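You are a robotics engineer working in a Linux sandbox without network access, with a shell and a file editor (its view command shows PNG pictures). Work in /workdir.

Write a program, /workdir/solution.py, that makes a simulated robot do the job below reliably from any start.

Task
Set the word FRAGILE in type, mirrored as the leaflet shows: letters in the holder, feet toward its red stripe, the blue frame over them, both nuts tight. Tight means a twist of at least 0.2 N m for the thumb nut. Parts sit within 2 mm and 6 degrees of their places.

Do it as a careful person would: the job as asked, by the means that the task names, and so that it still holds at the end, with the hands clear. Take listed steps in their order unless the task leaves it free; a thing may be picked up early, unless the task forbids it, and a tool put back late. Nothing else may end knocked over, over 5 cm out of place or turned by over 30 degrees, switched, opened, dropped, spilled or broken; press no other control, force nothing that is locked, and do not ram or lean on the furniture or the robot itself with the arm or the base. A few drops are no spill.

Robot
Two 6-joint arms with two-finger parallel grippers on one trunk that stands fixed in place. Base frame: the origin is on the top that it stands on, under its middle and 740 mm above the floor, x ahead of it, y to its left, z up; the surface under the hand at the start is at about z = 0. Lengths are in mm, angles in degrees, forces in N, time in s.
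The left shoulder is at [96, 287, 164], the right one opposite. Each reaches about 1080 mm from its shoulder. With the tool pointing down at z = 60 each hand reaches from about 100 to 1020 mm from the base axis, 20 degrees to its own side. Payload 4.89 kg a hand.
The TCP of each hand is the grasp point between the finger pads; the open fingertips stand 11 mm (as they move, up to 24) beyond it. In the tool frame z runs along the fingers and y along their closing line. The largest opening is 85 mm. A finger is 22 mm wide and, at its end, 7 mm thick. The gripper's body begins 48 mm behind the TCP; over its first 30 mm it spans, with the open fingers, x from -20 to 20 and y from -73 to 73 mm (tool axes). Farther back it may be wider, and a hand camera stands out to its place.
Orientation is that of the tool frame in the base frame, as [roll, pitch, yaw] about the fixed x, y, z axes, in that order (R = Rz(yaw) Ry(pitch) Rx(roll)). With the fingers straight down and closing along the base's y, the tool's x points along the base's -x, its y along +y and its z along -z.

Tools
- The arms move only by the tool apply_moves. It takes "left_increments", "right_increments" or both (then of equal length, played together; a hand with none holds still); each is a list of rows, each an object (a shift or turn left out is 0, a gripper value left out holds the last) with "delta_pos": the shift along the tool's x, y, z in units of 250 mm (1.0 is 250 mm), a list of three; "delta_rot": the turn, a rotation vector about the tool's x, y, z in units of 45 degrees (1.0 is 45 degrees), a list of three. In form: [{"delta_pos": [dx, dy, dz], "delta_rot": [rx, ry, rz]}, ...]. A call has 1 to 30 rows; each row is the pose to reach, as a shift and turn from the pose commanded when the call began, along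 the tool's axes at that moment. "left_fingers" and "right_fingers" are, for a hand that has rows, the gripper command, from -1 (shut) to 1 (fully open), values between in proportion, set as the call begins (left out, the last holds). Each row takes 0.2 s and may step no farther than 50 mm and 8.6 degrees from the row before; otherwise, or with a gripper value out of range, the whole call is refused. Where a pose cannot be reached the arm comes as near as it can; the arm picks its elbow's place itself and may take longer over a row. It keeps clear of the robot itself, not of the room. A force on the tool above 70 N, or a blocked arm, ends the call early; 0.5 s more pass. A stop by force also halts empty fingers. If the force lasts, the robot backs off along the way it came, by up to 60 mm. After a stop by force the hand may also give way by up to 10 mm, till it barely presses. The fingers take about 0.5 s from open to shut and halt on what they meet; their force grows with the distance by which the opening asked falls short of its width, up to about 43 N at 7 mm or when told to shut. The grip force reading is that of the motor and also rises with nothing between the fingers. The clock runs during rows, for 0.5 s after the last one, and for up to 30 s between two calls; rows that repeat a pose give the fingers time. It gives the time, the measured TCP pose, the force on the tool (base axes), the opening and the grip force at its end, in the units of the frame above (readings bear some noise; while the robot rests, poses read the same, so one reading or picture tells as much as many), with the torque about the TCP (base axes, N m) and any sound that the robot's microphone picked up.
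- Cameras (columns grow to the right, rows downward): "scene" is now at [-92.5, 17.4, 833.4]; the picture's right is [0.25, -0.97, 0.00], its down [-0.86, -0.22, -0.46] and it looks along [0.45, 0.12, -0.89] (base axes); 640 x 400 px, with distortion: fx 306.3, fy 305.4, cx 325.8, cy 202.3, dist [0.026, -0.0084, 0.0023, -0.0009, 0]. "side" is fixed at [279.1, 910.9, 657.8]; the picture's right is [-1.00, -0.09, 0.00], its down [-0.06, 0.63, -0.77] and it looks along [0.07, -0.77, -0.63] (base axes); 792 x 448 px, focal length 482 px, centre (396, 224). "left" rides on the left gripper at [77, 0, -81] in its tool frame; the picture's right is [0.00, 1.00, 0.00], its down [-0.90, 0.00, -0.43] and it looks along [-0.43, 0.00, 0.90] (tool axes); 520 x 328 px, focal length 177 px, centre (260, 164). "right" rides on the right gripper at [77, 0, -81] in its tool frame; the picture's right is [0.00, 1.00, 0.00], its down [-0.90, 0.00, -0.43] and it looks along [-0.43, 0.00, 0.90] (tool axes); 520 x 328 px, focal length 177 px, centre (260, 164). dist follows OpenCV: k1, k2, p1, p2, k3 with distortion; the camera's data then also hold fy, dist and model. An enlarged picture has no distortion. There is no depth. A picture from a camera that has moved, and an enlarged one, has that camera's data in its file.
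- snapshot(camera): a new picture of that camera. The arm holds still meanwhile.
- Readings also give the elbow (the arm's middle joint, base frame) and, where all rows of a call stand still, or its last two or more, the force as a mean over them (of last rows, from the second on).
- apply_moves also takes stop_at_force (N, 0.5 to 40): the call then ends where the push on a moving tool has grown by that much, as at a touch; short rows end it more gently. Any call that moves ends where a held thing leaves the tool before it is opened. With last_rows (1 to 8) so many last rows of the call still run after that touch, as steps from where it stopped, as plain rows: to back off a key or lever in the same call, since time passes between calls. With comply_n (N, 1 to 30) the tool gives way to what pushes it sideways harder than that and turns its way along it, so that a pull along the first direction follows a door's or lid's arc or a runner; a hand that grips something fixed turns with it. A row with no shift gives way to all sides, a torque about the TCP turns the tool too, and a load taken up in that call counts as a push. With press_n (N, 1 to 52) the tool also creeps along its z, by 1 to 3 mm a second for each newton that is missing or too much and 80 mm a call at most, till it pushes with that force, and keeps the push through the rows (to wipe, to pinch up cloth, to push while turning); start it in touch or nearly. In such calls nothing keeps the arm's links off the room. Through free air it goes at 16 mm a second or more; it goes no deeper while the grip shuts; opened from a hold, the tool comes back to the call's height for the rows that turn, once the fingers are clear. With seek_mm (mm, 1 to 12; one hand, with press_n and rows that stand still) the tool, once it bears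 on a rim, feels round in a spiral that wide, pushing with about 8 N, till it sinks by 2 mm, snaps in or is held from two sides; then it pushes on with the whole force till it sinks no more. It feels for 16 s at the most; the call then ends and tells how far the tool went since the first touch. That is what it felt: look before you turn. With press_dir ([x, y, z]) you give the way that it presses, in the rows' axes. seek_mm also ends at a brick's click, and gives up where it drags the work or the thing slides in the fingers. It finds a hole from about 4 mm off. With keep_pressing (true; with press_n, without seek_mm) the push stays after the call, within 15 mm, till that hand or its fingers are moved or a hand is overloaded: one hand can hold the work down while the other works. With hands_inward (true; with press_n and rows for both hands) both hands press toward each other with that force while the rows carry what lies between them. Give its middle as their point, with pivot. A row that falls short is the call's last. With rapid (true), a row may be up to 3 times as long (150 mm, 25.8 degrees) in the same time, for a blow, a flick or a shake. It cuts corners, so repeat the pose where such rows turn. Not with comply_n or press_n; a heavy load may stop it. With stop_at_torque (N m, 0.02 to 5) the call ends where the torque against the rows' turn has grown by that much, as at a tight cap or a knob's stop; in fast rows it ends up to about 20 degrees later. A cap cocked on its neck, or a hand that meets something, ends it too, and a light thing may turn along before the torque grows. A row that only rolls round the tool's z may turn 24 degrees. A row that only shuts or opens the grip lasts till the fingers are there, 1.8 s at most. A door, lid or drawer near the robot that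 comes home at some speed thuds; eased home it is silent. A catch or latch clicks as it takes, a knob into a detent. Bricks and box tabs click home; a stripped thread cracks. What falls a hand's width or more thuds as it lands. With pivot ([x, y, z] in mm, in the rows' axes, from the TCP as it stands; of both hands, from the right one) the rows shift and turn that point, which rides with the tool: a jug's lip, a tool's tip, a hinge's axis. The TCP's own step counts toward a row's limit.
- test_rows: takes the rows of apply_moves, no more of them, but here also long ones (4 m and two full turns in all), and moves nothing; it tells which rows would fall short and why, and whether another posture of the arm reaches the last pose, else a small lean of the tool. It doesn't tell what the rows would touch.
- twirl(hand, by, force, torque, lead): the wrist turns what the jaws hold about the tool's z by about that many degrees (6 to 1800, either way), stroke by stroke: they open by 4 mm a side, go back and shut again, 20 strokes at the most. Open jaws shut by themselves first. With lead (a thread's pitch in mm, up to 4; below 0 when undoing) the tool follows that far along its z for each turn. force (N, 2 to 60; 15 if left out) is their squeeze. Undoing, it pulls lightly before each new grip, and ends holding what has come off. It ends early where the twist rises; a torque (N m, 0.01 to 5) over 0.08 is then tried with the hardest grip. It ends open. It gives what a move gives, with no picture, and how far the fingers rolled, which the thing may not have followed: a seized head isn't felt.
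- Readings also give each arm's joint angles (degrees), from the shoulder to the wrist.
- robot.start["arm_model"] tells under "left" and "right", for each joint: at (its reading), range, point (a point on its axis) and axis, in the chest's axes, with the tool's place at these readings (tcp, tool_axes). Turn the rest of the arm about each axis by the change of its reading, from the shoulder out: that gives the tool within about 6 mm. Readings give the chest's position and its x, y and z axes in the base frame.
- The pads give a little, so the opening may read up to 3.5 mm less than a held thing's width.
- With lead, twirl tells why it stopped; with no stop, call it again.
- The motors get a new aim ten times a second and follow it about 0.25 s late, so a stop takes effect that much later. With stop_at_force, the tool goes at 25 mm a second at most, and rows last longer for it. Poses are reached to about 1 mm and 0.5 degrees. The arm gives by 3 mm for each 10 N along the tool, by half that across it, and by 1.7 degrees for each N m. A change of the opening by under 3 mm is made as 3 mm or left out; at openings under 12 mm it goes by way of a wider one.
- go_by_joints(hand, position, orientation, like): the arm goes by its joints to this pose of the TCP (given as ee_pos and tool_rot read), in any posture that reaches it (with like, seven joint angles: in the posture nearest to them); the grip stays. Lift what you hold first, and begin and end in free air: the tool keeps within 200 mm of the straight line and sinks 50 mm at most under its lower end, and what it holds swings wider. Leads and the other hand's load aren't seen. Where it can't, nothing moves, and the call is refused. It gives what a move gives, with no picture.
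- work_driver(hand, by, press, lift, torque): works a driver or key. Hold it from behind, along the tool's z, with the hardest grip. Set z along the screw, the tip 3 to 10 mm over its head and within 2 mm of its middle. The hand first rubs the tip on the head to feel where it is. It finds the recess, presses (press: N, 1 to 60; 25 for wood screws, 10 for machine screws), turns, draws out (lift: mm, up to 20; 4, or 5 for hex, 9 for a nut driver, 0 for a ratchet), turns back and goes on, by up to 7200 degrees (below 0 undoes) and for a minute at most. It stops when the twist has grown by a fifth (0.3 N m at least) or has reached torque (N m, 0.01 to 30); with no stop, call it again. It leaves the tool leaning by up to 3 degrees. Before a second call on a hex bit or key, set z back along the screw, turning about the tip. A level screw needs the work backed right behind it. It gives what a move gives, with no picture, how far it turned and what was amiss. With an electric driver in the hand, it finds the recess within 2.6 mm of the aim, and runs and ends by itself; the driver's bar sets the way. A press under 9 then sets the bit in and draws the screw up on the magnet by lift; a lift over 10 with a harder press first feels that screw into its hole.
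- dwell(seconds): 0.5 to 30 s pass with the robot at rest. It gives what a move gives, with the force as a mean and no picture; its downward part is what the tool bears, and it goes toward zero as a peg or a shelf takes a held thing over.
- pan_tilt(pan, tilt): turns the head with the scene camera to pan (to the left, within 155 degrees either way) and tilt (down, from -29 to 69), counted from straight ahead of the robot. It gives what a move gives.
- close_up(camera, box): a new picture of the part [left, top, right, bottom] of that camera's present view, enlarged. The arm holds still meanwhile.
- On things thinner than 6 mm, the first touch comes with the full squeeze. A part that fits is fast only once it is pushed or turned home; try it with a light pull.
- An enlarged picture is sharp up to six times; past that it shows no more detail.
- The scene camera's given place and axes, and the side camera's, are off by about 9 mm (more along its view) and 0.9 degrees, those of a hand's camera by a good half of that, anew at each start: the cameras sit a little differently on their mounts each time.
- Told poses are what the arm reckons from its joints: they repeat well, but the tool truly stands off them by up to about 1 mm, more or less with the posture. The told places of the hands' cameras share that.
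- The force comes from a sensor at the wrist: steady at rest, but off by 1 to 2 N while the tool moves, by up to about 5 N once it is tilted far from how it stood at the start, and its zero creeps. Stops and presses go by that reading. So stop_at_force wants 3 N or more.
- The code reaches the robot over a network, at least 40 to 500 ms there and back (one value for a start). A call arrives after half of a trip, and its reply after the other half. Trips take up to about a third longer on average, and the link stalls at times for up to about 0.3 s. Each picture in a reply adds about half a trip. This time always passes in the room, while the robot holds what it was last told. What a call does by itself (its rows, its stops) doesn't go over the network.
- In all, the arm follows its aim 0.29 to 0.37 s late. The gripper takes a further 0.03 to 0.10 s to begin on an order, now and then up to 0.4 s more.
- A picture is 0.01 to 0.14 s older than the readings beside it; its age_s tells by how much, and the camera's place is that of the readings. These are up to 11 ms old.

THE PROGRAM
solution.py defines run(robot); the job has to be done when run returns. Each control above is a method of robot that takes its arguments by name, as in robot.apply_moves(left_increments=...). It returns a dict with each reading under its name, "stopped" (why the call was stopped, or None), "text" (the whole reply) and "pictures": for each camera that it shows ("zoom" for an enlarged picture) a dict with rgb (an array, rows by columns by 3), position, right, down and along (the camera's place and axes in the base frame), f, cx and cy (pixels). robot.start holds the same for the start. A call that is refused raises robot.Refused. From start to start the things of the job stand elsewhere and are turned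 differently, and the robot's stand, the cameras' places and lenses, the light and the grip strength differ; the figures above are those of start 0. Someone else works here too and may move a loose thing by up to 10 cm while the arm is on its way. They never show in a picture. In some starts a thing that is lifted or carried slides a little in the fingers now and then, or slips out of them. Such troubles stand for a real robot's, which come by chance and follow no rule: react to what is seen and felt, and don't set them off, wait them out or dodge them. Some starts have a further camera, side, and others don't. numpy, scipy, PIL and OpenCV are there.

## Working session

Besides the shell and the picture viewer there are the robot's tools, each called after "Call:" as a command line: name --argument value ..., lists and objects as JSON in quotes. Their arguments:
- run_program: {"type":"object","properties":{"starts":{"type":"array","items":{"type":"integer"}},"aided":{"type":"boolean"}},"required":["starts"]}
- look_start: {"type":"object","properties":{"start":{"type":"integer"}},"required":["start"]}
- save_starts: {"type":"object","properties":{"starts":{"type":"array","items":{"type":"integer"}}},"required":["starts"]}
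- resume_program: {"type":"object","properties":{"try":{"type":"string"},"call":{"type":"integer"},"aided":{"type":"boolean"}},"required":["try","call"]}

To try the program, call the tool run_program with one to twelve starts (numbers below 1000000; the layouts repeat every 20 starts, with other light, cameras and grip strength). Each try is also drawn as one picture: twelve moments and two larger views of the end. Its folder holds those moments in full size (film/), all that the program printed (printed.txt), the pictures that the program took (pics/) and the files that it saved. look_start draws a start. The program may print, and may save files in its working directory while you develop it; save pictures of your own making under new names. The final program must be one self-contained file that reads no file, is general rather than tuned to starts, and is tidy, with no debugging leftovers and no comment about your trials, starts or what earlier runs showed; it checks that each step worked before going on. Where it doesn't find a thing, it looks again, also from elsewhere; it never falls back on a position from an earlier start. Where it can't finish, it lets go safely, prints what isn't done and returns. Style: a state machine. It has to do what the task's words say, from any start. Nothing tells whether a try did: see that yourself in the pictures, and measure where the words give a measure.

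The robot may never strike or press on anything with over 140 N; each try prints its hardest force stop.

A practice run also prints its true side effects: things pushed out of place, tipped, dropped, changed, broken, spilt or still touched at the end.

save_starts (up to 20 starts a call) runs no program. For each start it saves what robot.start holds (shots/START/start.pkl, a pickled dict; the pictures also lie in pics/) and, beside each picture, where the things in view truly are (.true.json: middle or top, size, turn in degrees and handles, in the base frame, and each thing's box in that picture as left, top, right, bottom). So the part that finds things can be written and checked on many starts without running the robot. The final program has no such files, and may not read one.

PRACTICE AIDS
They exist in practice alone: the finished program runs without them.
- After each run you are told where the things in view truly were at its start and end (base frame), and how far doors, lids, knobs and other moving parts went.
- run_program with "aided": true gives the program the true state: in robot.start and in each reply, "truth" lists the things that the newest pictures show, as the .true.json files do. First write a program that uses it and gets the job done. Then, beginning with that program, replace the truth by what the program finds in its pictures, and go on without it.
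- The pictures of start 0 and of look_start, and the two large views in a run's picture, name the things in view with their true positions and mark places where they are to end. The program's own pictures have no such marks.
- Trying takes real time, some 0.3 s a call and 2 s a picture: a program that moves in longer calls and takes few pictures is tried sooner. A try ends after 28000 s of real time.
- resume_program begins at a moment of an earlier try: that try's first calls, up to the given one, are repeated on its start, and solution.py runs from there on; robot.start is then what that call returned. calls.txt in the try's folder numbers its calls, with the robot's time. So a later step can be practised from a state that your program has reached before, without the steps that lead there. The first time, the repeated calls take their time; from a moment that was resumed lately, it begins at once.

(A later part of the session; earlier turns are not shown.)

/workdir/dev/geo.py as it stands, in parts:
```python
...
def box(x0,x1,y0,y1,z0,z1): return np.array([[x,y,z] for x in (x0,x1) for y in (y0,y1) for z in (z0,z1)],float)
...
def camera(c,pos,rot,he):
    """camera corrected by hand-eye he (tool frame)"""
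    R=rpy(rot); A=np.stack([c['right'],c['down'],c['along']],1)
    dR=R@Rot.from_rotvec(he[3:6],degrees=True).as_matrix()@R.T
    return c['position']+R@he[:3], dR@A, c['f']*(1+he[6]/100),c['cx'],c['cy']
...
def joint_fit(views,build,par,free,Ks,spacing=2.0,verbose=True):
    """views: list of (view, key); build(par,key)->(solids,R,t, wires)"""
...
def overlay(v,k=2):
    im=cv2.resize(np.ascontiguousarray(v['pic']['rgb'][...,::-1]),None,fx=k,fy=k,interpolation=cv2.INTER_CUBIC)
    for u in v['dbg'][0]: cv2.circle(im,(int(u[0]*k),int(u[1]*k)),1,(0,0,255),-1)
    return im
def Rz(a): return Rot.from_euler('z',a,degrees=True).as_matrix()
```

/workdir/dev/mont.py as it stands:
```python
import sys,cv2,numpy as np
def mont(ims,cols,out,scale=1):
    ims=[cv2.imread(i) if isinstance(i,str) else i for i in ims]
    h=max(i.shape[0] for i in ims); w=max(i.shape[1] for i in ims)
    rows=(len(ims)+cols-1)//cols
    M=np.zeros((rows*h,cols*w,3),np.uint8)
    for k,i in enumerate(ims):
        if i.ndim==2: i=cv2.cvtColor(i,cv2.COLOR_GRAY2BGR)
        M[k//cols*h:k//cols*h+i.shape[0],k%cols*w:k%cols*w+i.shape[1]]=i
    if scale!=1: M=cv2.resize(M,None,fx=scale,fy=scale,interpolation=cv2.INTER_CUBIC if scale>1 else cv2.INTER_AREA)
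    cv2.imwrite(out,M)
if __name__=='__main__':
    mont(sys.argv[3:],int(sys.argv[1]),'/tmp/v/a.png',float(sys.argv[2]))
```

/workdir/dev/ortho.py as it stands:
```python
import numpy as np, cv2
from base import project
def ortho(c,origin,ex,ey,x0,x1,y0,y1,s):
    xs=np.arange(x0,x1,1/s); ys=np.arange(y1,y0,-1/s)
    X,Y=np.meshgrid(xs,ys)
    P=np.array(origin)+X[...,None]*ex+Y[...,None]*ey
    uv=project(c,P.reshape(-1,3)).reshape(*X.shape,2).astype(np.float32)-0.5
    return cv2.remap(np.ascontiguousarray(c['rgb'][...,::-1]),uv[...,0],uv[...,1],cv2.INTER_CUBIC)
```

View /tmp/v/a.png

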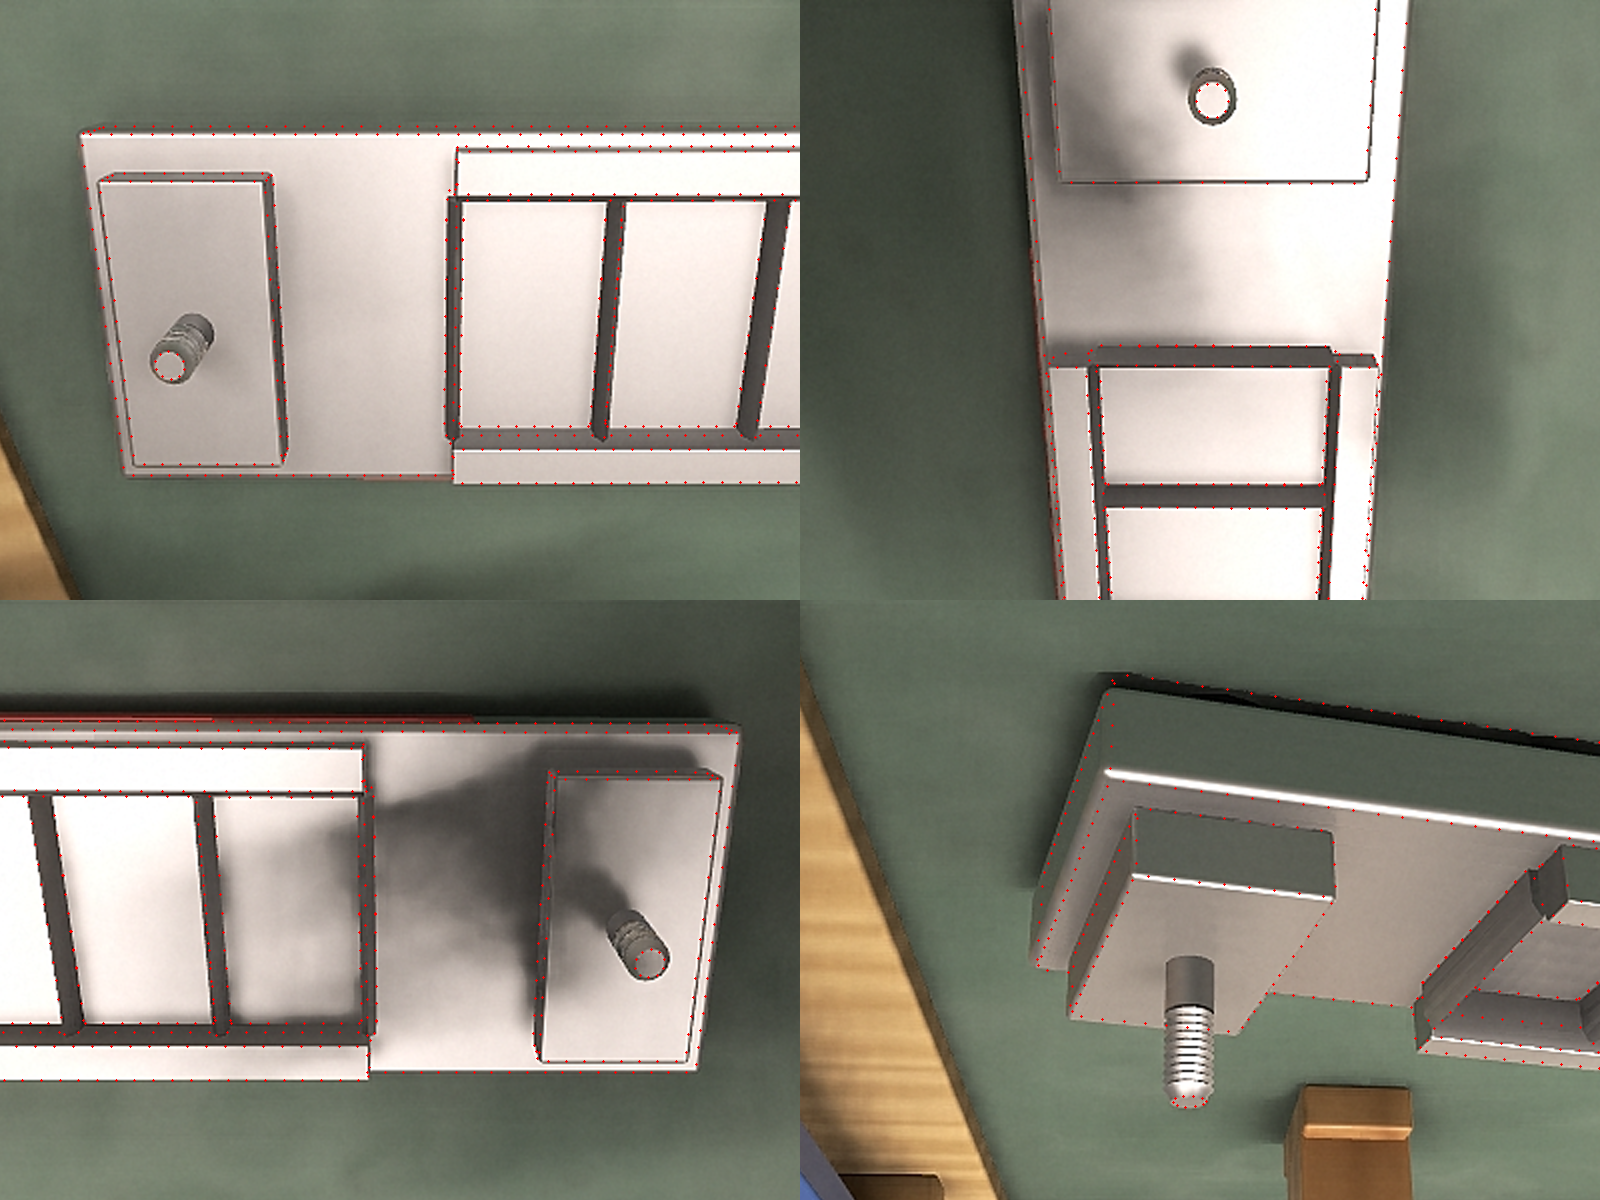

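```bash
mkdir -p /workdir/dev/parts; cd /workdir/dev
cat > kin.py <<'E'
import numpy as np, cv2, pickle
from scipy.spatial.transform import Rotation

UP = np.array([0.0, 0.0, 1.0])

def turn(axis, degrees):
    T = np.eye(4)
    T[:3, :3] = Rotation.from_rotvec(np.radians(degrees) * unit(axis)).as_matrix()
    return T
def shift(x=0.0, y=0.0, z=0.0):
    T = np.eye(4)
    T[:3, 3] = x, y, z
    return T
def unit(v):
    v = np.asarray(v, float)
    return v / np.maximum(np.linalg.norm(v, axis=-1, keepdims=True), 1e-12)
def frame(x, z, origin):
    z = unit(z); y = unit(np.cross(z, x)); T = np.eye(4)
    T[:3] = np.column_stack([np.cross(y, z), y, z, origin]); return T
def apply(T, P): return np.asarray(P) @ T[:3, :3].T + T[:3, 3]
inv = np.linalg.inv
def rotvec(T): return Rotation.from_matrix(T[:3, :3]).as_rotvec(degrees=True)
def down(p, yaw): return shift(*p) @ turn(UP, yaw) @ turn([0, 1, 0], 180)

class Arm:
    def __init__(s, bot, name):
        s.bot, s.name = bot, name
        s.side = 1 if name == 'right' else -1
        s.base = np.array(bot.r.start['arm_model'][name]['point'][0]) + bot.r.start['chest position']
    @property
    def pose(s):
        T = shift(*s.bot.last[s.name + '_ee_pos'])
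        T[:3, :3] = Rotation.from_euler('xyz', s.bot.last[s.name + '_tool_rot'], degrees=True).as_matrix()
        return T
    def plane(s, p, z):
        w = p - 242 * z - s.base
        r = np.hypot(*w[:2])
        h = np.arctan2(w[1], w[0]) - s.side * np.arcsin(min(134 / r, 1))
        d = np.array([np.cos(h), np.sin(h), 0]); l = np.cross(UP, d)
        return h, d, l, unit(np.cross(z, l))
    def roll(s, T):
        u = s.plane(T[:3, 3], T[:3, 2])[3]
        return np.degrees(np.arctan2(u @ T[:3, 1], -u @ T[:3, 0]))
    def rolled(s, p, z, roll):
        return frame(-s.plane(p, z)[3], z, p) @ turn(UP, roll)
    def path(s, A, B, arc=False, step=45):
        a, b = A[:3, 3], B[:3, 3]; ra, rb = s.roll(A), s.roll(B)
        ca, cb = (np.log(complex(*(p - s.base)[:2])) for p in (a, b))
        def at(t):
            p = a + t * (b - a)
            if arc:
                c = np.exp(ca + t * (cb - ca)); p[:2] = s.base[:2] + [c.real, c.imag]
            return s.rolled(p, unit(A[:3, 2] + t * (B[:3, 2] - A[:3, 2])), ra + t * (rb - ra))
        ts = np.linspace(0, 1, 25); P = [at(t) for t in ts]
        cost = np.cumsum([0] + [max(np.linalg.norm((q - p)[:3, 3]) / step, np.linalg.norm(rotvec(inv(p) @ q)) / 7.8, 1e-6) for p, q in zip(P, P[1:])])
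        n = int(np.ceil(cost[-1]))
        return [at(t) for t in np.interp(np.arange(1, n + 1) / n * cost[-1], cost, ts)]
    def rows(s, poses):
        D = [inv(s.pose) @ T for T in poses]
        return [dict(delta_pos=list(T[:3, 3] / 250), delta_rot=list(rotvec(T) / 45)) for T in D]
    def follow(s, poses, fingers=None, **kw):
        for i in range(0, len(poses), 20):
            a = {s.name + '_increments': s.rows(poses[i:i + 20])}
            if fingers is not None: a[s.name + '_fingers'] = fingers / 42.5 - 1
            s.bot.last = s.bot.r.apply_moves(**a, **kw)
            if s.bot.last['stopped']: print('STOP', s.bot.last['stopped']); break
        return s.bot.last
    def go(s, T, arc=False, step=45, **kw): return s.follow(s.path(s.pose, T, arc, step), **kw)
    def test(s, poses): return s.bot.r.test_rows(**{s.name + '_increments': s.rows(poses)})['text']
    def rise(s, z):
        T = s.pose; T[2, 3] = max(z, T[2, 3]); s.go(T)
    def over(s, T, z=360):
        s.rise(z); U = T.copy(); U[2, 3] = max(z, T[2, 3]); s.go(U, arc=True); s.go(T)
    def park(s, heading=150):
        h = np.radians(-s.side * heading); d = np.array([np.cos(h), np.sin(h), 0])
        p = s.base + 380 * d + s.side * 134 * np.cross(UP, d); p[2] = 360
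        s.over(s.rolled(p, -UP, 0))
class Bot:
    def __init__(s, robot):
        s.r = robot; s.last = robot.start; s.left = Arm(s, 'left'); s.right = Arm(s, 'right')
    def zoom(s, cam, u, v, k):
        H, W = s.r.start['pictures'][cam]['rgb'].shape[:2]; w, h = W / k, H / k
        u = np.clip(u - w / 2, 0, W - w); v = np.clip(v - h / 2, 0, H - h)
        return s.r.close_up(camera=cam, box=[float(u), float(v), float(u + w), float(v + h)])['pictures']['zoom']
    def snap(s, cam): return s.r.snapshot(camera=cam)['pictures'][cam]
def project(c, P):
    d=np.atleast_2d(P)-c['position']
    return np.stack([c['f']*(d@c['right'])/(d@c['along'])+c['cx'], c['f']*(d@c['down'])/(d@c['along'])+c['cy']],-1)
def lookpose(target,yaw,dist,ang,tilt=0):
    T=down([0,0,0],yaw)@turn([0,1,0],tilt); a=np.radians(ang)
    T[:3,3]=np.array(target,float)-T[:3,:3]@(np.array([77.,0,-81])+dist*np.array([-np.sin(a),0,np.cos(a)]))
    return T
def shot(b,arm,target,k,tag):
    T=arm.pose; q=apply(inv(T),target)-[77,0,-81]; d=q@[-.432,0,.902]
    z=b.zoom(arm.name,260+177*q[1]/d,164+177*(q@[-.902,0,-.432])/d,k)
    return dict(tag=tag,pic=z,pos=b.last[arm.name+'_ee_pos'],rot=b.last[arm.name+'_tool_rot'],hand=arm.name)
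E
cat kin.py > ../solution.py; cat >> ../solution.py <<'E'
def run(robot):
    import time
    b=Bot(robot); S=[]
    print(b.left.roll(b.left.pose),b.right.roll(b.right.pose),b.last['left_joint angles'],b.last['right_joint angles'])
    b.left.rise(360); b.right.rise(360)
    b.left.park(); b.right.park(100)
    print(b.last['left_joint angles'],b.last['right_joint angles'])
    robot.pan_tilt(pan=0,tilt=62); c=b.snap('scene'); truth=robot.snapshot(camera='scene')['truth']
    T={t['name']:t for t in truth}
    H=np.array(T['type holder']['centre']); hy=T['type holder']['yaw']
    L=b.left
    t0=time.time()
    for k,yaw in enumerate((0,90,180,270)):
        P=lookpose(H,hy+yaw,230,15)
        if k==0: L.over(P)
        else: L.go(P)
        S.append(shot(b,L,H,2,'holder'))
    print('t',time.time()-t0)
    for n in 'fpairtg':
        t=T['letter %s type'%n]; p=np.array(t['centre'])+[0,0,10]
        for yaw,ang in ((0,6),(-90,25),(180-30,25)):
            P=lookpose(p,yaw,170,ang)
            if 'every' not in L.test([P]): print(n,yaw,'no'); continue
            if p[0]>400 and yaw>90 and p[1]<380: continue
            L.rise(170); Q=P.copy(); Q[2,3]=170; L.go(Q); L.go(P); S.append(shot(b,L,p,6,n))
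    L.park(); R=b.right
    R.over(down([300,0,200],0))
    for n in 'el':
        t=T['letter %s type'%n]; p=np.array(t['centre'])+[0,0,10]
        for yaw,ang in ((0,6),(-90,25),(90,25)):
            P=lookpose(p,yaw,170,ang); R.go(P); S.append(shot(b,R,p,6,n))
    # the hand, seen by the head camera
    for yaw,f in ((90,85),(0,85),(0,40),(0,26)):
        P=down([300,0,200],0)@turn([0,1,0],-0)
        P=frame(turn([0,1,0],0)[:3,0],-UP,[300,0,200])
        P=shift(260,60,200)@turn([1,0,0],65)@down([0,0,0],yaw)
        R.go(P,fingers=f); b.last=robot.dwell(seconds=1)
        u,v=project(c,apply(P,[0,0,-70]))[0]
        S.append(dict(tag='hand',pic=b.zoom('scene',u,v,3.5),pos=b.last['right_ee_pos'],rot=b.last['right_tool_rot'],own=b.snap('right'),w=b.last['right_width']))
        print(b.last['right_joint angles'],R.roll(R.pose))
    pickle.dump(S,open('views.pkl','wb'))
E
```

```text
(no output)
```

Call:
run_program --starts '[0]' --aided true

```text
start 0: the program crashed; ended at 55 s after 36 calls; force stops 0; side effects: none; picture: runs/008_start0/film.png
truly, at the start (base frame, mm): type holder middle [304.0, 74.0, 20.0], turned 76.0 degrees; letter g type middle [347.0, 538.0, 18.0], turned -1.0 degrees; letter e type middle [400.0, -16.0, 18.0], turned 86.0 degrees; letter i type middle [328.0, 423.0, 24.0], turned -85.0 degrees; letter r type middle [279.0, 375.0, 24.0], turned 126.0 degrees; letter f type middle [428.0, 220.0, 18.0], turned 146.0 degrees; letter l type middle [199.0, 170.0, 18.0], turned 34.0 degrees; letter a type middle [441.0, 406.0, 21.0], turned -91.0 degrees; clamp frame middle [328.0, -135.0, 22.0], turned 0.0 degrees; thumb nut middle [288.0, -220.0, 13.0], turned 90.0 degrees; thumb nut middle [339.0, -230.0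, 13.0], turned 9.0 degrees; type leaflet middle [573.0, 90.0, 133.0], turned -90.0 degrees; clamp board middle [328.0, -175.0, 9.0], turned -90.0 degrees; letter p type middle [388.0, 307.0, 24.0], turned -88.0 degrees; type board middle [328.0, 365.0, 3.0], turned -90.0 degrees; letter t type middle [268.0, 423.0, 24.0], turned -93.0 degrees
truly, at the end (base frame, mm): type holder middle [304.0, 74.0, 20.0], turned 76.0 degrees; letter g type middle [347.0, 538.0, 18.0], turned -1.0 degrees; letter e type middle [400.0, -16.0, 18.0], turned 86.0 degrees; letter i type middle [328.0, 423.0, 24.0], turned -85.0 degrees; letter r type middle [279.0, 375.0, 24.0], turned 126.0 degrees; letter f type middle [428.0, 220.0, 18.0], turned 146.0 degrees; letter l type middle [199.0, 170.0, 18.0], turned 34.0 degrees; letter a type middle [441.0, 406.0, 21.0], turned -91.0 degrees; clamp frame middle [328.0, -135.0, 22.0], turned 0.0 degrees; thumb nut middle [288.0, -220.0, 13.0], turned 90.0 degrees; thumb nut middle [339.0, -230.0, 13.0], turned 9.0 degrees; letter p type middle [388.0, 307.0, 24.0], turned -88.0 degrees; type leaflet middle [573.0, 90.0, 133.0], turned -90.0 degrees; type board middle [328.0, 365.0, 3.0], turned -90.0 degrees; letter t type middle [268.0, 423.0, 24.0], turned -93.0 degrees; clamp board middle [328.0, -175.0, 9.0], turned -90.0 degrees
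15.296515270137592 20.920445238635622 [-15.3, 9.3, 0.0, 89.2, 98.5, 90.0, -15.3] [20.9, 13.0, 0.0, 88.7, 101.9, 90.0, 20.9]
[-150.0, -15.3, 0.0, 101.2, 86.2, 90.1, 0.2] [-99.7, -14.9, 0.0, 100.8, 85.7, 90.3, 0.6]
t 53.16622710227966
f 150 no
Traceback (most recent call last):
  File "solution.py", line 116, in run
    t=T['letter %s type'%n]; p=np.array(t['centre'])+[0,0,10]
      ~^^^^^^^^^^^^^^^^^^^^
KeyError: 'letter p type'
```

```bash
cd /workdir; cat runs/008_start0/calls.txt | tr '\n' ';'; sed -i "s/T={t\['name'\]:t for t in truth}/T={t['name']:t for t in truth+robot.start['truth']}/" solution.py; sed -i "s/for yaw,ang in ((0,6),(-90,25),(180-30,25)):/for yaw,ang in ((0,6),(-60,28)):/; s/for yaw,ang in ((0,6),(-90,25),(90,25)):/for yaw,ang in ((0,6),(-60,28)):/" solution.py; grep -n "T={" solution.py
```

```text
1 1.1 s apply_moves;2 2.6 s apply_moves;3 3.5 s apply_moves;4 8.3 s apply_moves;5 10.0 s apply_moves;6 10.9 s apply_moves;7 11.8 s apply_moves;8 16.6 s apply_moves;9 17.9 s apply_moves;10 18.8 s apply_moves;11 20.0 s pan_tilt;12 20.1 s snapshot;13 20.2 s snapshot;14 21.1 s apply_moves;15 25.9 s apply_moves;16 28.4 s apply_moves;17 30.1 s apply_moves;18 30.1 s close_up;19 34.9 s apply_moves;20 38.6 s apply_moves;21 38.7 s close_up;22 41.8 s apply_moves;23 41.9 s close_up;24 45.0 s apply_moves;25 45.1 s close_up;26 45.1 s test_rows;27 46.1 s apply_moves;28 47.8 s apply_moves;29 48.9 s apply_moves;30 49.0 s close_up;31 49.1 s test_rows;32 50.2 s apply_moves;33 53.3 s apply_moves;34 54.4 s apply_moves;35 54.5 s close_up;36 54.5 s test_rows;105:    T={t['name']:t for t in truth+robot.start['truth']}
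```

Call:
run_program --starts '[0]' --aided true

```text
start 0: the program ran to its end; ended at 151 s after 124 calls; force stops 0; side effects: none; picture: runs/009_start0/film.png
truly, at the start (base frame, mm): type holder middle [304.0, 74.0, 20.0], turned 76.0 degrees; letter g type middle [347.0, 538.0, 18.0], turned -1.0 degrees; letter e type middle [400.0, -16.0, 18.0], turned 86.0 degrees; letter i type middle [328.0, 423.0, 24.0], turned -85.0 degrees; letter r type middle [279.0, 375.0, 24.0], turned 126.0 degrees; letter f type middle [428.0, 220.0, 18.0], turned 146.0 degrees; letter l type middle [199.0, 170.0, 18.0], turned 34.0 degrees; letter a type middle [441.0, 406.0, 21.0], turned -91.0 degrees; clamp frame middle [328.0, -135.0, 22.0], turned 0.0 degrees; thumb nut middle [288.0, -220.0, 13.0], turned 90.0 degrees; thumb nut middle [339.0, -230.0, 13.0], turned 9.0 degrees; type leaflet middle [573.0, 90.0, 133.0], turned -90.0 degrees; clamp board middle [328.0, -175.0, 9.0], turned -90.0 degrees; letter p type middle [388.0, 307.0, 24.0], turned -88.0 degrees; type board middle [328.0, 365.0, 3.0], turned -90.0 degrees; letter t type middle [268.0, 423.0, 24.0], turned -93.0 degrees
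truly, at the end (base frame, mm): type holder middle [304.0, 74.0, 20.0], turned 76.0 degrees; letter g type middle [347.0, 538.0, 18.0], turned -1.0 degrees; letter e type middle [400.0, -16.0, 18.0], turned 86.0 degrees; letter i type middle [328.0, 423.0, 24.0], turned -85.0 degrees; letter r type middle [279.0, 375.0, 24.0], turned 126.0 degrees; letter f type middle [428.0, 220.0, 18.0], turned 146.0 degrees; letter l type middle [199.0, 170.0, 18.0], turned 34.0 degrees; letter a type middle [441.0, 406.0, 21.0], turned -91.0 degrees; clamp frame middle [328.0, -135.0, 22.0], turned 0.0 degrees; thumb nut middle [288.0, -220.0, 13.0], turned 90.0 degrees; thumb nut middle [339.0, -230.0, 13.0], turned 9.0 degrees; clamp board middle [328.0, -175.0, 9.0], turned -90.0 degrees; type leaflet middle [573.0, 90.0, 133.0], turned -90.0 degrees; letter p type middle [388.0, 307.0, 24.0], turned -88.0 degrees; type board middle [328.0, 365.0, 3.0], turned -90.0 degrees; letter t type middle [268.0, 423.0, 24.0], turned -93.0 degrees
15.296515270137592 20.920445238635622 [-15.3, 9.3, 0.0, 89.2, 98.5, 90.0, -15.3] [20.9, 13.0, 0.0, 88.7, 101.9, 90.0, 20.9]
[-149.7, -14.9, 0.0, 100.9, 85.8, 90.4, 0.3] [-99.9, -15.2, 0.0, 101.2, 86.1, 90.1, 0.4]
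t 50.60637187957764
t -60 no
[28.3, 8.6, 0.0, 146.3, 200.6, 36.9, -37.8] -37.71442671277398
[28.3, 8.5, 0.0, 146.3, 200.5, 37.0, 51.7] 51.72088650270097
[28.3, 8.4, 0.0, 146.3, 200.2, 36.8, 52.0] 51.977316316830304
[28.6, 8.0, 0.0, 146.2, 199.7, 37.7, 52.3] 52.35672898016259
```

```bash
cd /workdir/dev
python3 -c "
import pickle,cv2,numpy as np
from mont import mont
from kin import *
S=pickle.load(open('../runs/009_start0/views.pkl','rb'))
print([(i,s['tag']) for i,s in enumerate(S)])
mont([s['pic']['rgb'][20:310,130:390,::-1] for s in S if len(s['tag'])==1],6,'/tmp/v/a.png')
ims=[]
for s in S[-4:]:
    z=s['pic']; im=np.ascontiguousarray(z['rgb'][...,::-1]); T=shift(*s['pos']); T[:3,:3]=Rotation.from_euler('xyz',s['rot'],degrees=True).as_matrix()
    for a in range(-160,41,20):
        for b in range(-100,101,20):
            q=[b,0,a] if s is S[-4] else [0,b,a]
            u,v=project(z,apply(T,q))[0]; cv2.circle(im,(int(u),int(v)),1 if a or b else 3,(0,0,255),-1)
    ims.append(im)
mont(ims,2,'/tmp/v/b.png')
"
```

```text
[(0, 'holder'), (1, 'holder'), (2, 'holder'), (3, 'holder'), (4, 'f'), (5, 'f'), (6, 'p'), (7, 'p'), (8, 'a'), (9, 'a'), (10, 'i'), (11, 'i'), (12, 'r'), (13, 'r'), (14, 't'), (15, 'g'), (16, 'g'), (17, 'e'), (18, 'e'), (19, 'l'), (20, 'l'), (21, 'hand'), (22, 'hand'), (23, 'hand'), (24, 'hand')]
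```

View /tmp/v/a.png

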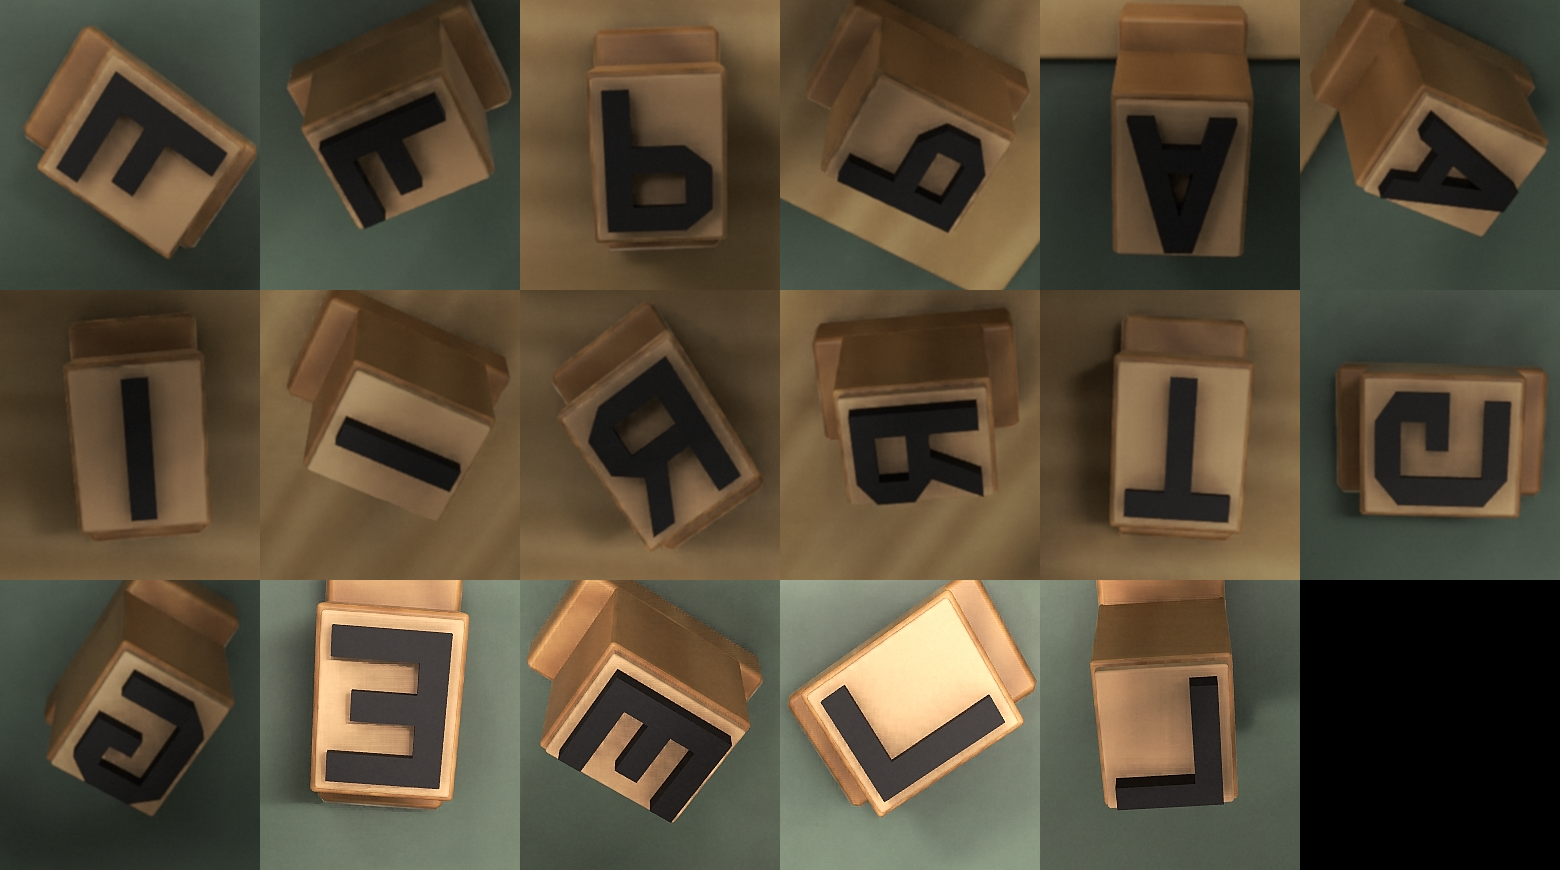

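View /tmp/v/b.png

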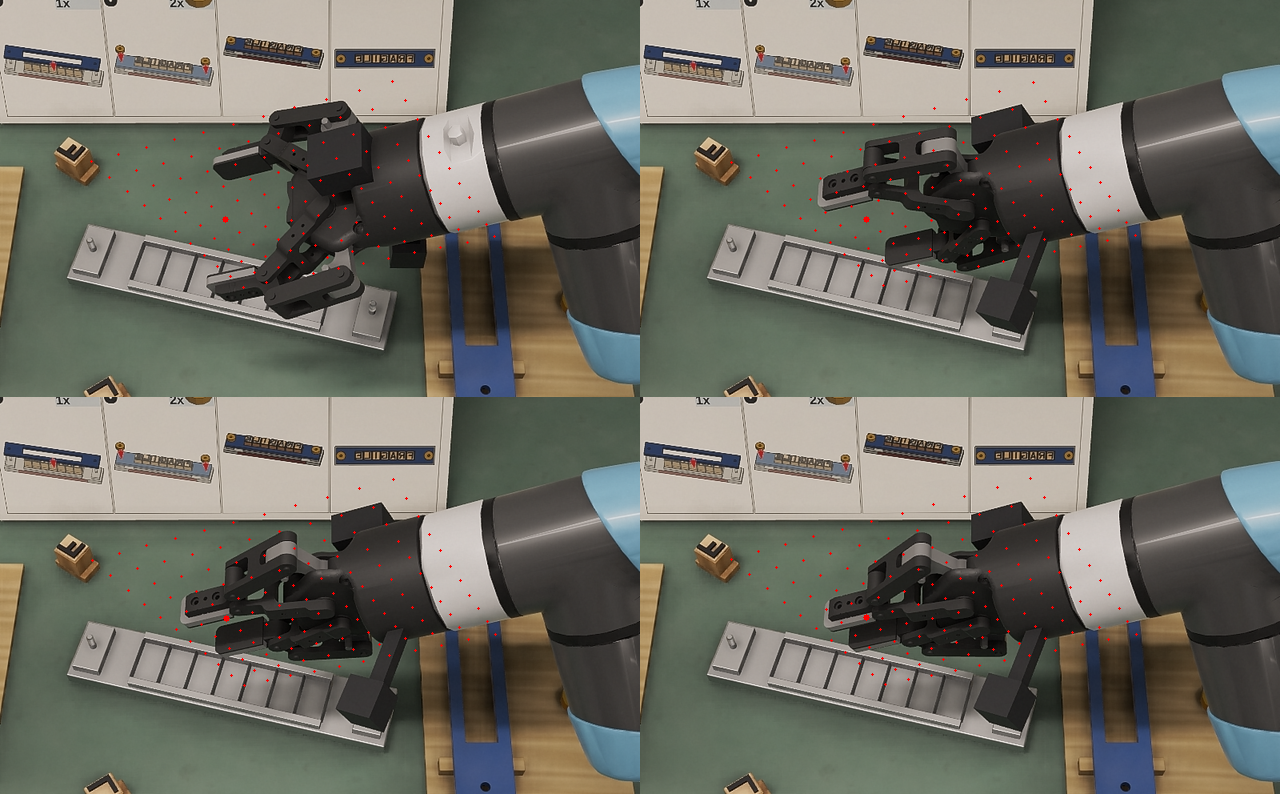

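```bash
cd /workdir/dev; cat > g3.py <<'E'
from geo import *
from mont import mont
import g1
S=pickle.load(open('../runs/009_start0/views.pkl','rb')); S3=g1.S
par=pickle.load(open('/tmp/par2.pkl','rb')); he=['he%d'%i for i in range(6)]
par['hz']=0.5
joint_fit(g1.V,g1.build,par,he+['hx','hy','hyaw'],[3,2],spacing=4); HR={k:par[k] for k in he}
print({k:round(float(par[k]),2) for k in he+['hx','hy','hyaw']})
par.update({k:0 for k in he})
joint_fit([(s,'h') for s in S[:4]],g1.build,par,he+['hx','hy','hyaw'],[16,12,10,8,6,4,3,3,2],spacing=4,verbose=False); HL={k:par[k] for k in he}
print({k:round(float(par[k]),2) for k in he+['hx','hy','hyaw']})
# bake corrections into the pictures
def bake(s,H):
    c=camera(s['pic'],s['pos'],s['rot'],np.array([H[k] for k in he]+[0])); p=s['pic']
    p['position']=c[0]; p['right'],p['down'],p['along']=c[1].T
for s in S[:21]: bake(s,HL if s['hand']=='left' else HR)
for s in S3: bake(s,HR)
for s in S+S3: s.pop('F',None)
pickle.dump((S,S3),open('/tmp/baked.pkl','wb'))
tr=dict(g=(347,538,0,-1),e=(400,-16,0,86),i=(328,423,6,-85),r=(279,375,6,126),f=(428,220,0,146),l=(199,170,0,34),p=(388,307,6,-88),t=(268,423,6,-93),a=(437,406,3.5,-91))
par=dict(w=10.5,fl=18,fh=8,bl=14,bh=32,tw=9.8,tl=13.3,th=33.5); par.update({'he%d'%i:0 for i in range(7)})
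for k,v in tr.items(): par.update({k+'_x':v[0],k+'_y':v[1],k+'_z':v[2],k+'_a':v[3],k+'_t':-13 if k=='a' else 0})
def build(p,k):
    g=type('o',(),p)
    return [box(-g.w,g.w,-g.fl,g.fl,0,g.fh),box(-g.w,g.w,-g.bl,g.bl,g.fh,g.bh)],Rz(p[k+'_a'])@Rot.from_euler('x',p[k+'_t'],degrees=True).as_matrix(),np.array([p[k+'_x'],p[k+'_y'],p[k+'_z']]),[]
V=[(s,s['tag']) for s in S if len(s['tag'])==1]+[(S3[16],'l'),(S3[17],'l'),(S3[27],'e')]
free=[k+s for k in tr for s in('_x','_y','_a')]+['a_t','a_z']
joint_fit(V,build,par,free,[12,8,6],spacing=1.5)
joint_fit(V,build,par,free+['w','fl','fh','bl','bh'],[6,5,4,3,3],spacing=1.5)
print({k:round(float(v),2) for k,v in par.items()})
pickle.dump(par,open('/tmp/par3.pkl','wb'))
from ortho import ortho
ims=[]
for k in 'fragilept':
    s=[v for v,kk in V if kk==k][0]; _,R,t,_=build(par,k)
    im=ortho(s['pic'],t+R[:,2]*36,R[:,0],R[:,1],-11,11,-14,14,14); im=np.clip(im*(200/np.percentile(im,90)),0,255).astype(np.uint8)
    for x in range(-10,11,2):
        for y in range(-12,13,2): cv2.circle(im,(int((x+11)*14),int((14-y)*14)),2 if x%10==0 and y%10==0 else 1,(0,255,255),-1)
    ims.append(im)
ims.append(overlay(S3[27],1)[:,110:410])
mont(ims,5,'/tmp/v/a.png')
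E
python3 g3.py
```

```text
3 9317 0.426
2 9170 0.407
{'he0': -2.59, 'he1': -0.41, 'he2': 6.82, 'he3': -0.16, 'he4': -0.27, 'he5': -0.43, 'hx': 304.36, 'hy': 73.8, 'hyaw': 76.3}
{'he0': 0.58, 'he1': -1.57, 'he2': -2.38, 'he3': 0.58, 'he4': 0.27, 'he5': -1.98, 'hx': 304.65, 'hy': 73.5, 'hyaw': 77.92}
12 2993 2.374
8 2799 1.725
6 2694 1.421
6 2749 1.123
5 2750 1.08
4 2804 0.978
3 2649 0.773
3 2618 0.729
{'w': 10.29, 'fl': 17.94, 'fh': 7.58, 'bl': 13.05, 'bh': 31.29, 'tw': 9.8, 'tl': 13.3, 'th': 33.5, 'he0': 0.0, 'he1': 0.0, 'he2': 0.0, 'he3': 0.0, 'he4': 0.0, 'he5': 0.0, 'he6': 0.0, 'g_x': 348.16, 'g_y': 538.68, 'g_z': 0.0, 'g_a': 0.56, 'g_t': 0.0, 'e_x': 401.12, 'e_y': -16.51, 'e_z': 0.0, 'e_a': 86.86, 'e_t': 0.0, 'i_x': 328.76, 'i_y': 423.27, 'i_z': 6.0, 'i_a': -83.31, 'i_t': 0.0, 'r_x': 280.5, 'r_y': 374.41, 'r_z': 6.0, 'r_a': 127.02, 'r_t': 0.0, 'f_x': 429.45, 'f_y': 220.21, 'f_z': 0.0, 'f_a': 147.98, 'f_t': 0.0, 'l_x': 199.91, 'l_y': 169.56, 'l_z': 0.0, 'l_a': 33.55, 'l_t': 0.0, 'p_x': 389.09, 'p_y': 306.96, 'p_z': 6.0, 'p_a': -85.82, 'p_t': 0.0, 't_x': 269.2, 't_y': 421.81, 't_z': 6.0, 't_a': -90.93, 't_t': 0.0, 'a_x': 435.48, 'a_y': 404.63, 'a_z': -0.3, 'a_a': -90.63, 'a_t': -18.79}
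```

View /tmp/v/a.png

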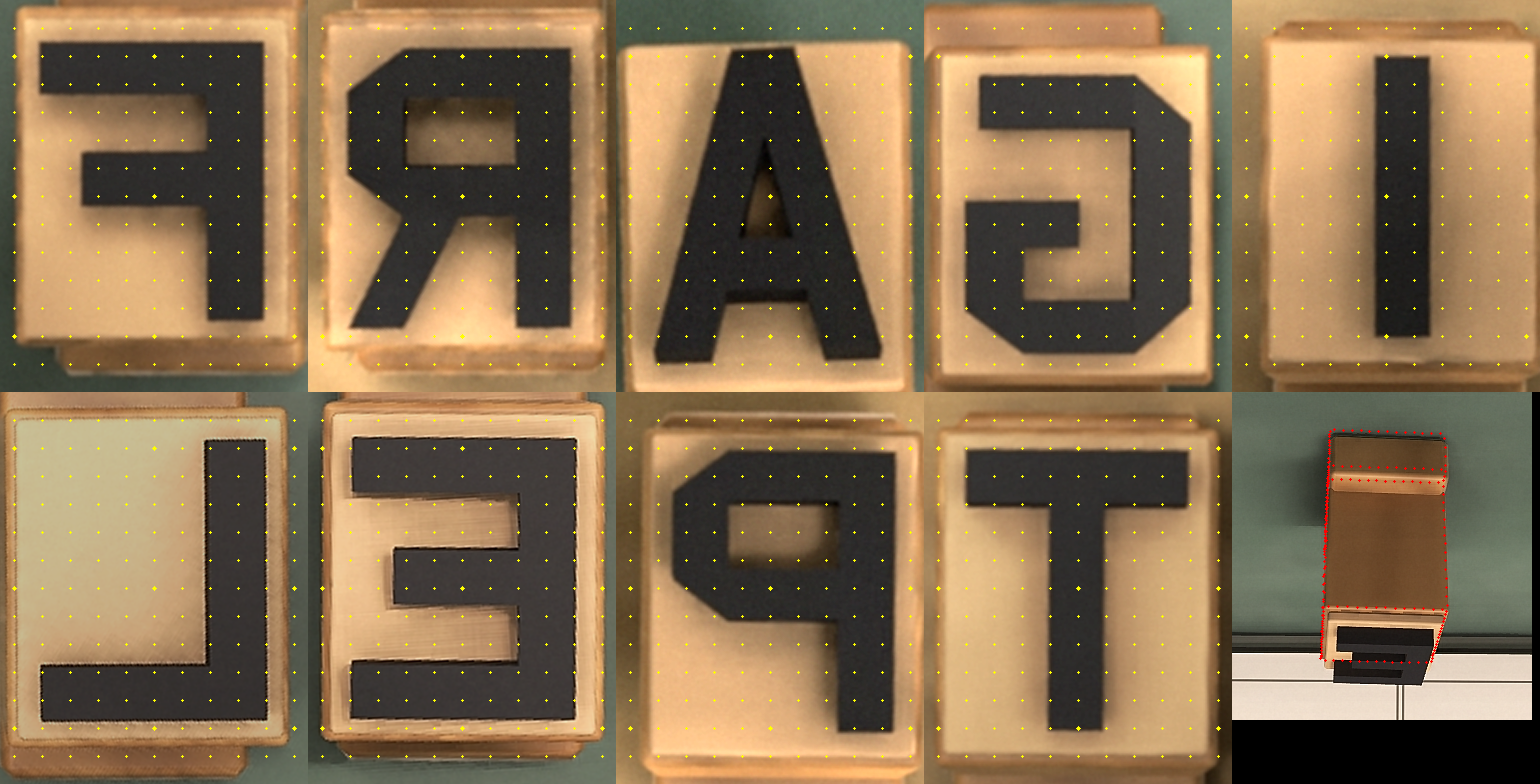

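```bash
cd /workdir/dev
cat kin.py > ../solution.py; cat >> ../solution.py <<'E'
def both(b,pl,pr):
    n=max(len(pl),len(pr)); pl=pl+[pl[-1]]*(n-len(pl)); pr=pr+[pr[-1]]*(n-len(pr))
    for i in range(0,n,20):
        b.last=b.r.apply_moves(left_increments=b.left.rows(pl[i:i+20]),right_increments=b.right.rows(pr[i:i+20]))
        if b.last['stopped']: print(b.last['stopped'])
def parkpath(s,heading):
    h = np.radians(-s.side * heading); d = np.array([np.cos(h), np.sin(h), 0])
    p = s.base + 380 * d + s.side * 134 * np.cross(UP, d); p[2] = 360
    A=s.pose; U=A.copy(); U[2,3]=360
    return s.path(A,U)+s.path(U,s.rolled(p,-UP,0),arc=True)
def run(robot):
    import time; t0=time.time()
    b=Bot(robot)
    both(b,parkpath(b.left,150),parkpath(b.right,100))
    t1=time.time()
    robot.pan_tilt(pan=0,tilt=62); r=robot.snapshot(camera='scene'); c=r['pictures']['scene']; truth=r['truth']
    uv=project(c,[[x,y,0] for x in (20,620) for y in (-460,570)]); lo,hi=uv.min(0),uv.max(0)
    k=min(6,1700/c['f']); size=np.array([640,400])/k; ov=60*c['f']/950
    n=np.ceil((hi-lo-ov)/(size-ov)).astype(int)
    tiles=[]
    P=project(c,[t['centre'] for t in truth+robot.start['truth'] if 'leaflet' not in t['name']])
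    for v in np.linspace(lo[1]+size[1]/2,hi[1]-size[1]/2,n[1]):
        for u in np.linspace(lo[0]+size[0]/2,hi[0]-size[0]/2,n[0]):
            if (np.abs(P-[u,v])<size/2).all(1).any(): tiles.append(b.zoom('scene',u,v,k))
    m=project(c,[[370,20,0]])[0]
    mid=b.zoom('scene',m[0],m[1],560/c['f'])
    print(c['f'],n,len(tiles),round(t1-t0),round(time.time()-t1),time.strftime('%X'))
    pickle.dump(dict(wide=c,mid=mid,tiles=tiles,truth=truth+robot.start['truth']),open('scene.pkl','wb'))
E
```

```text
(no output)
```

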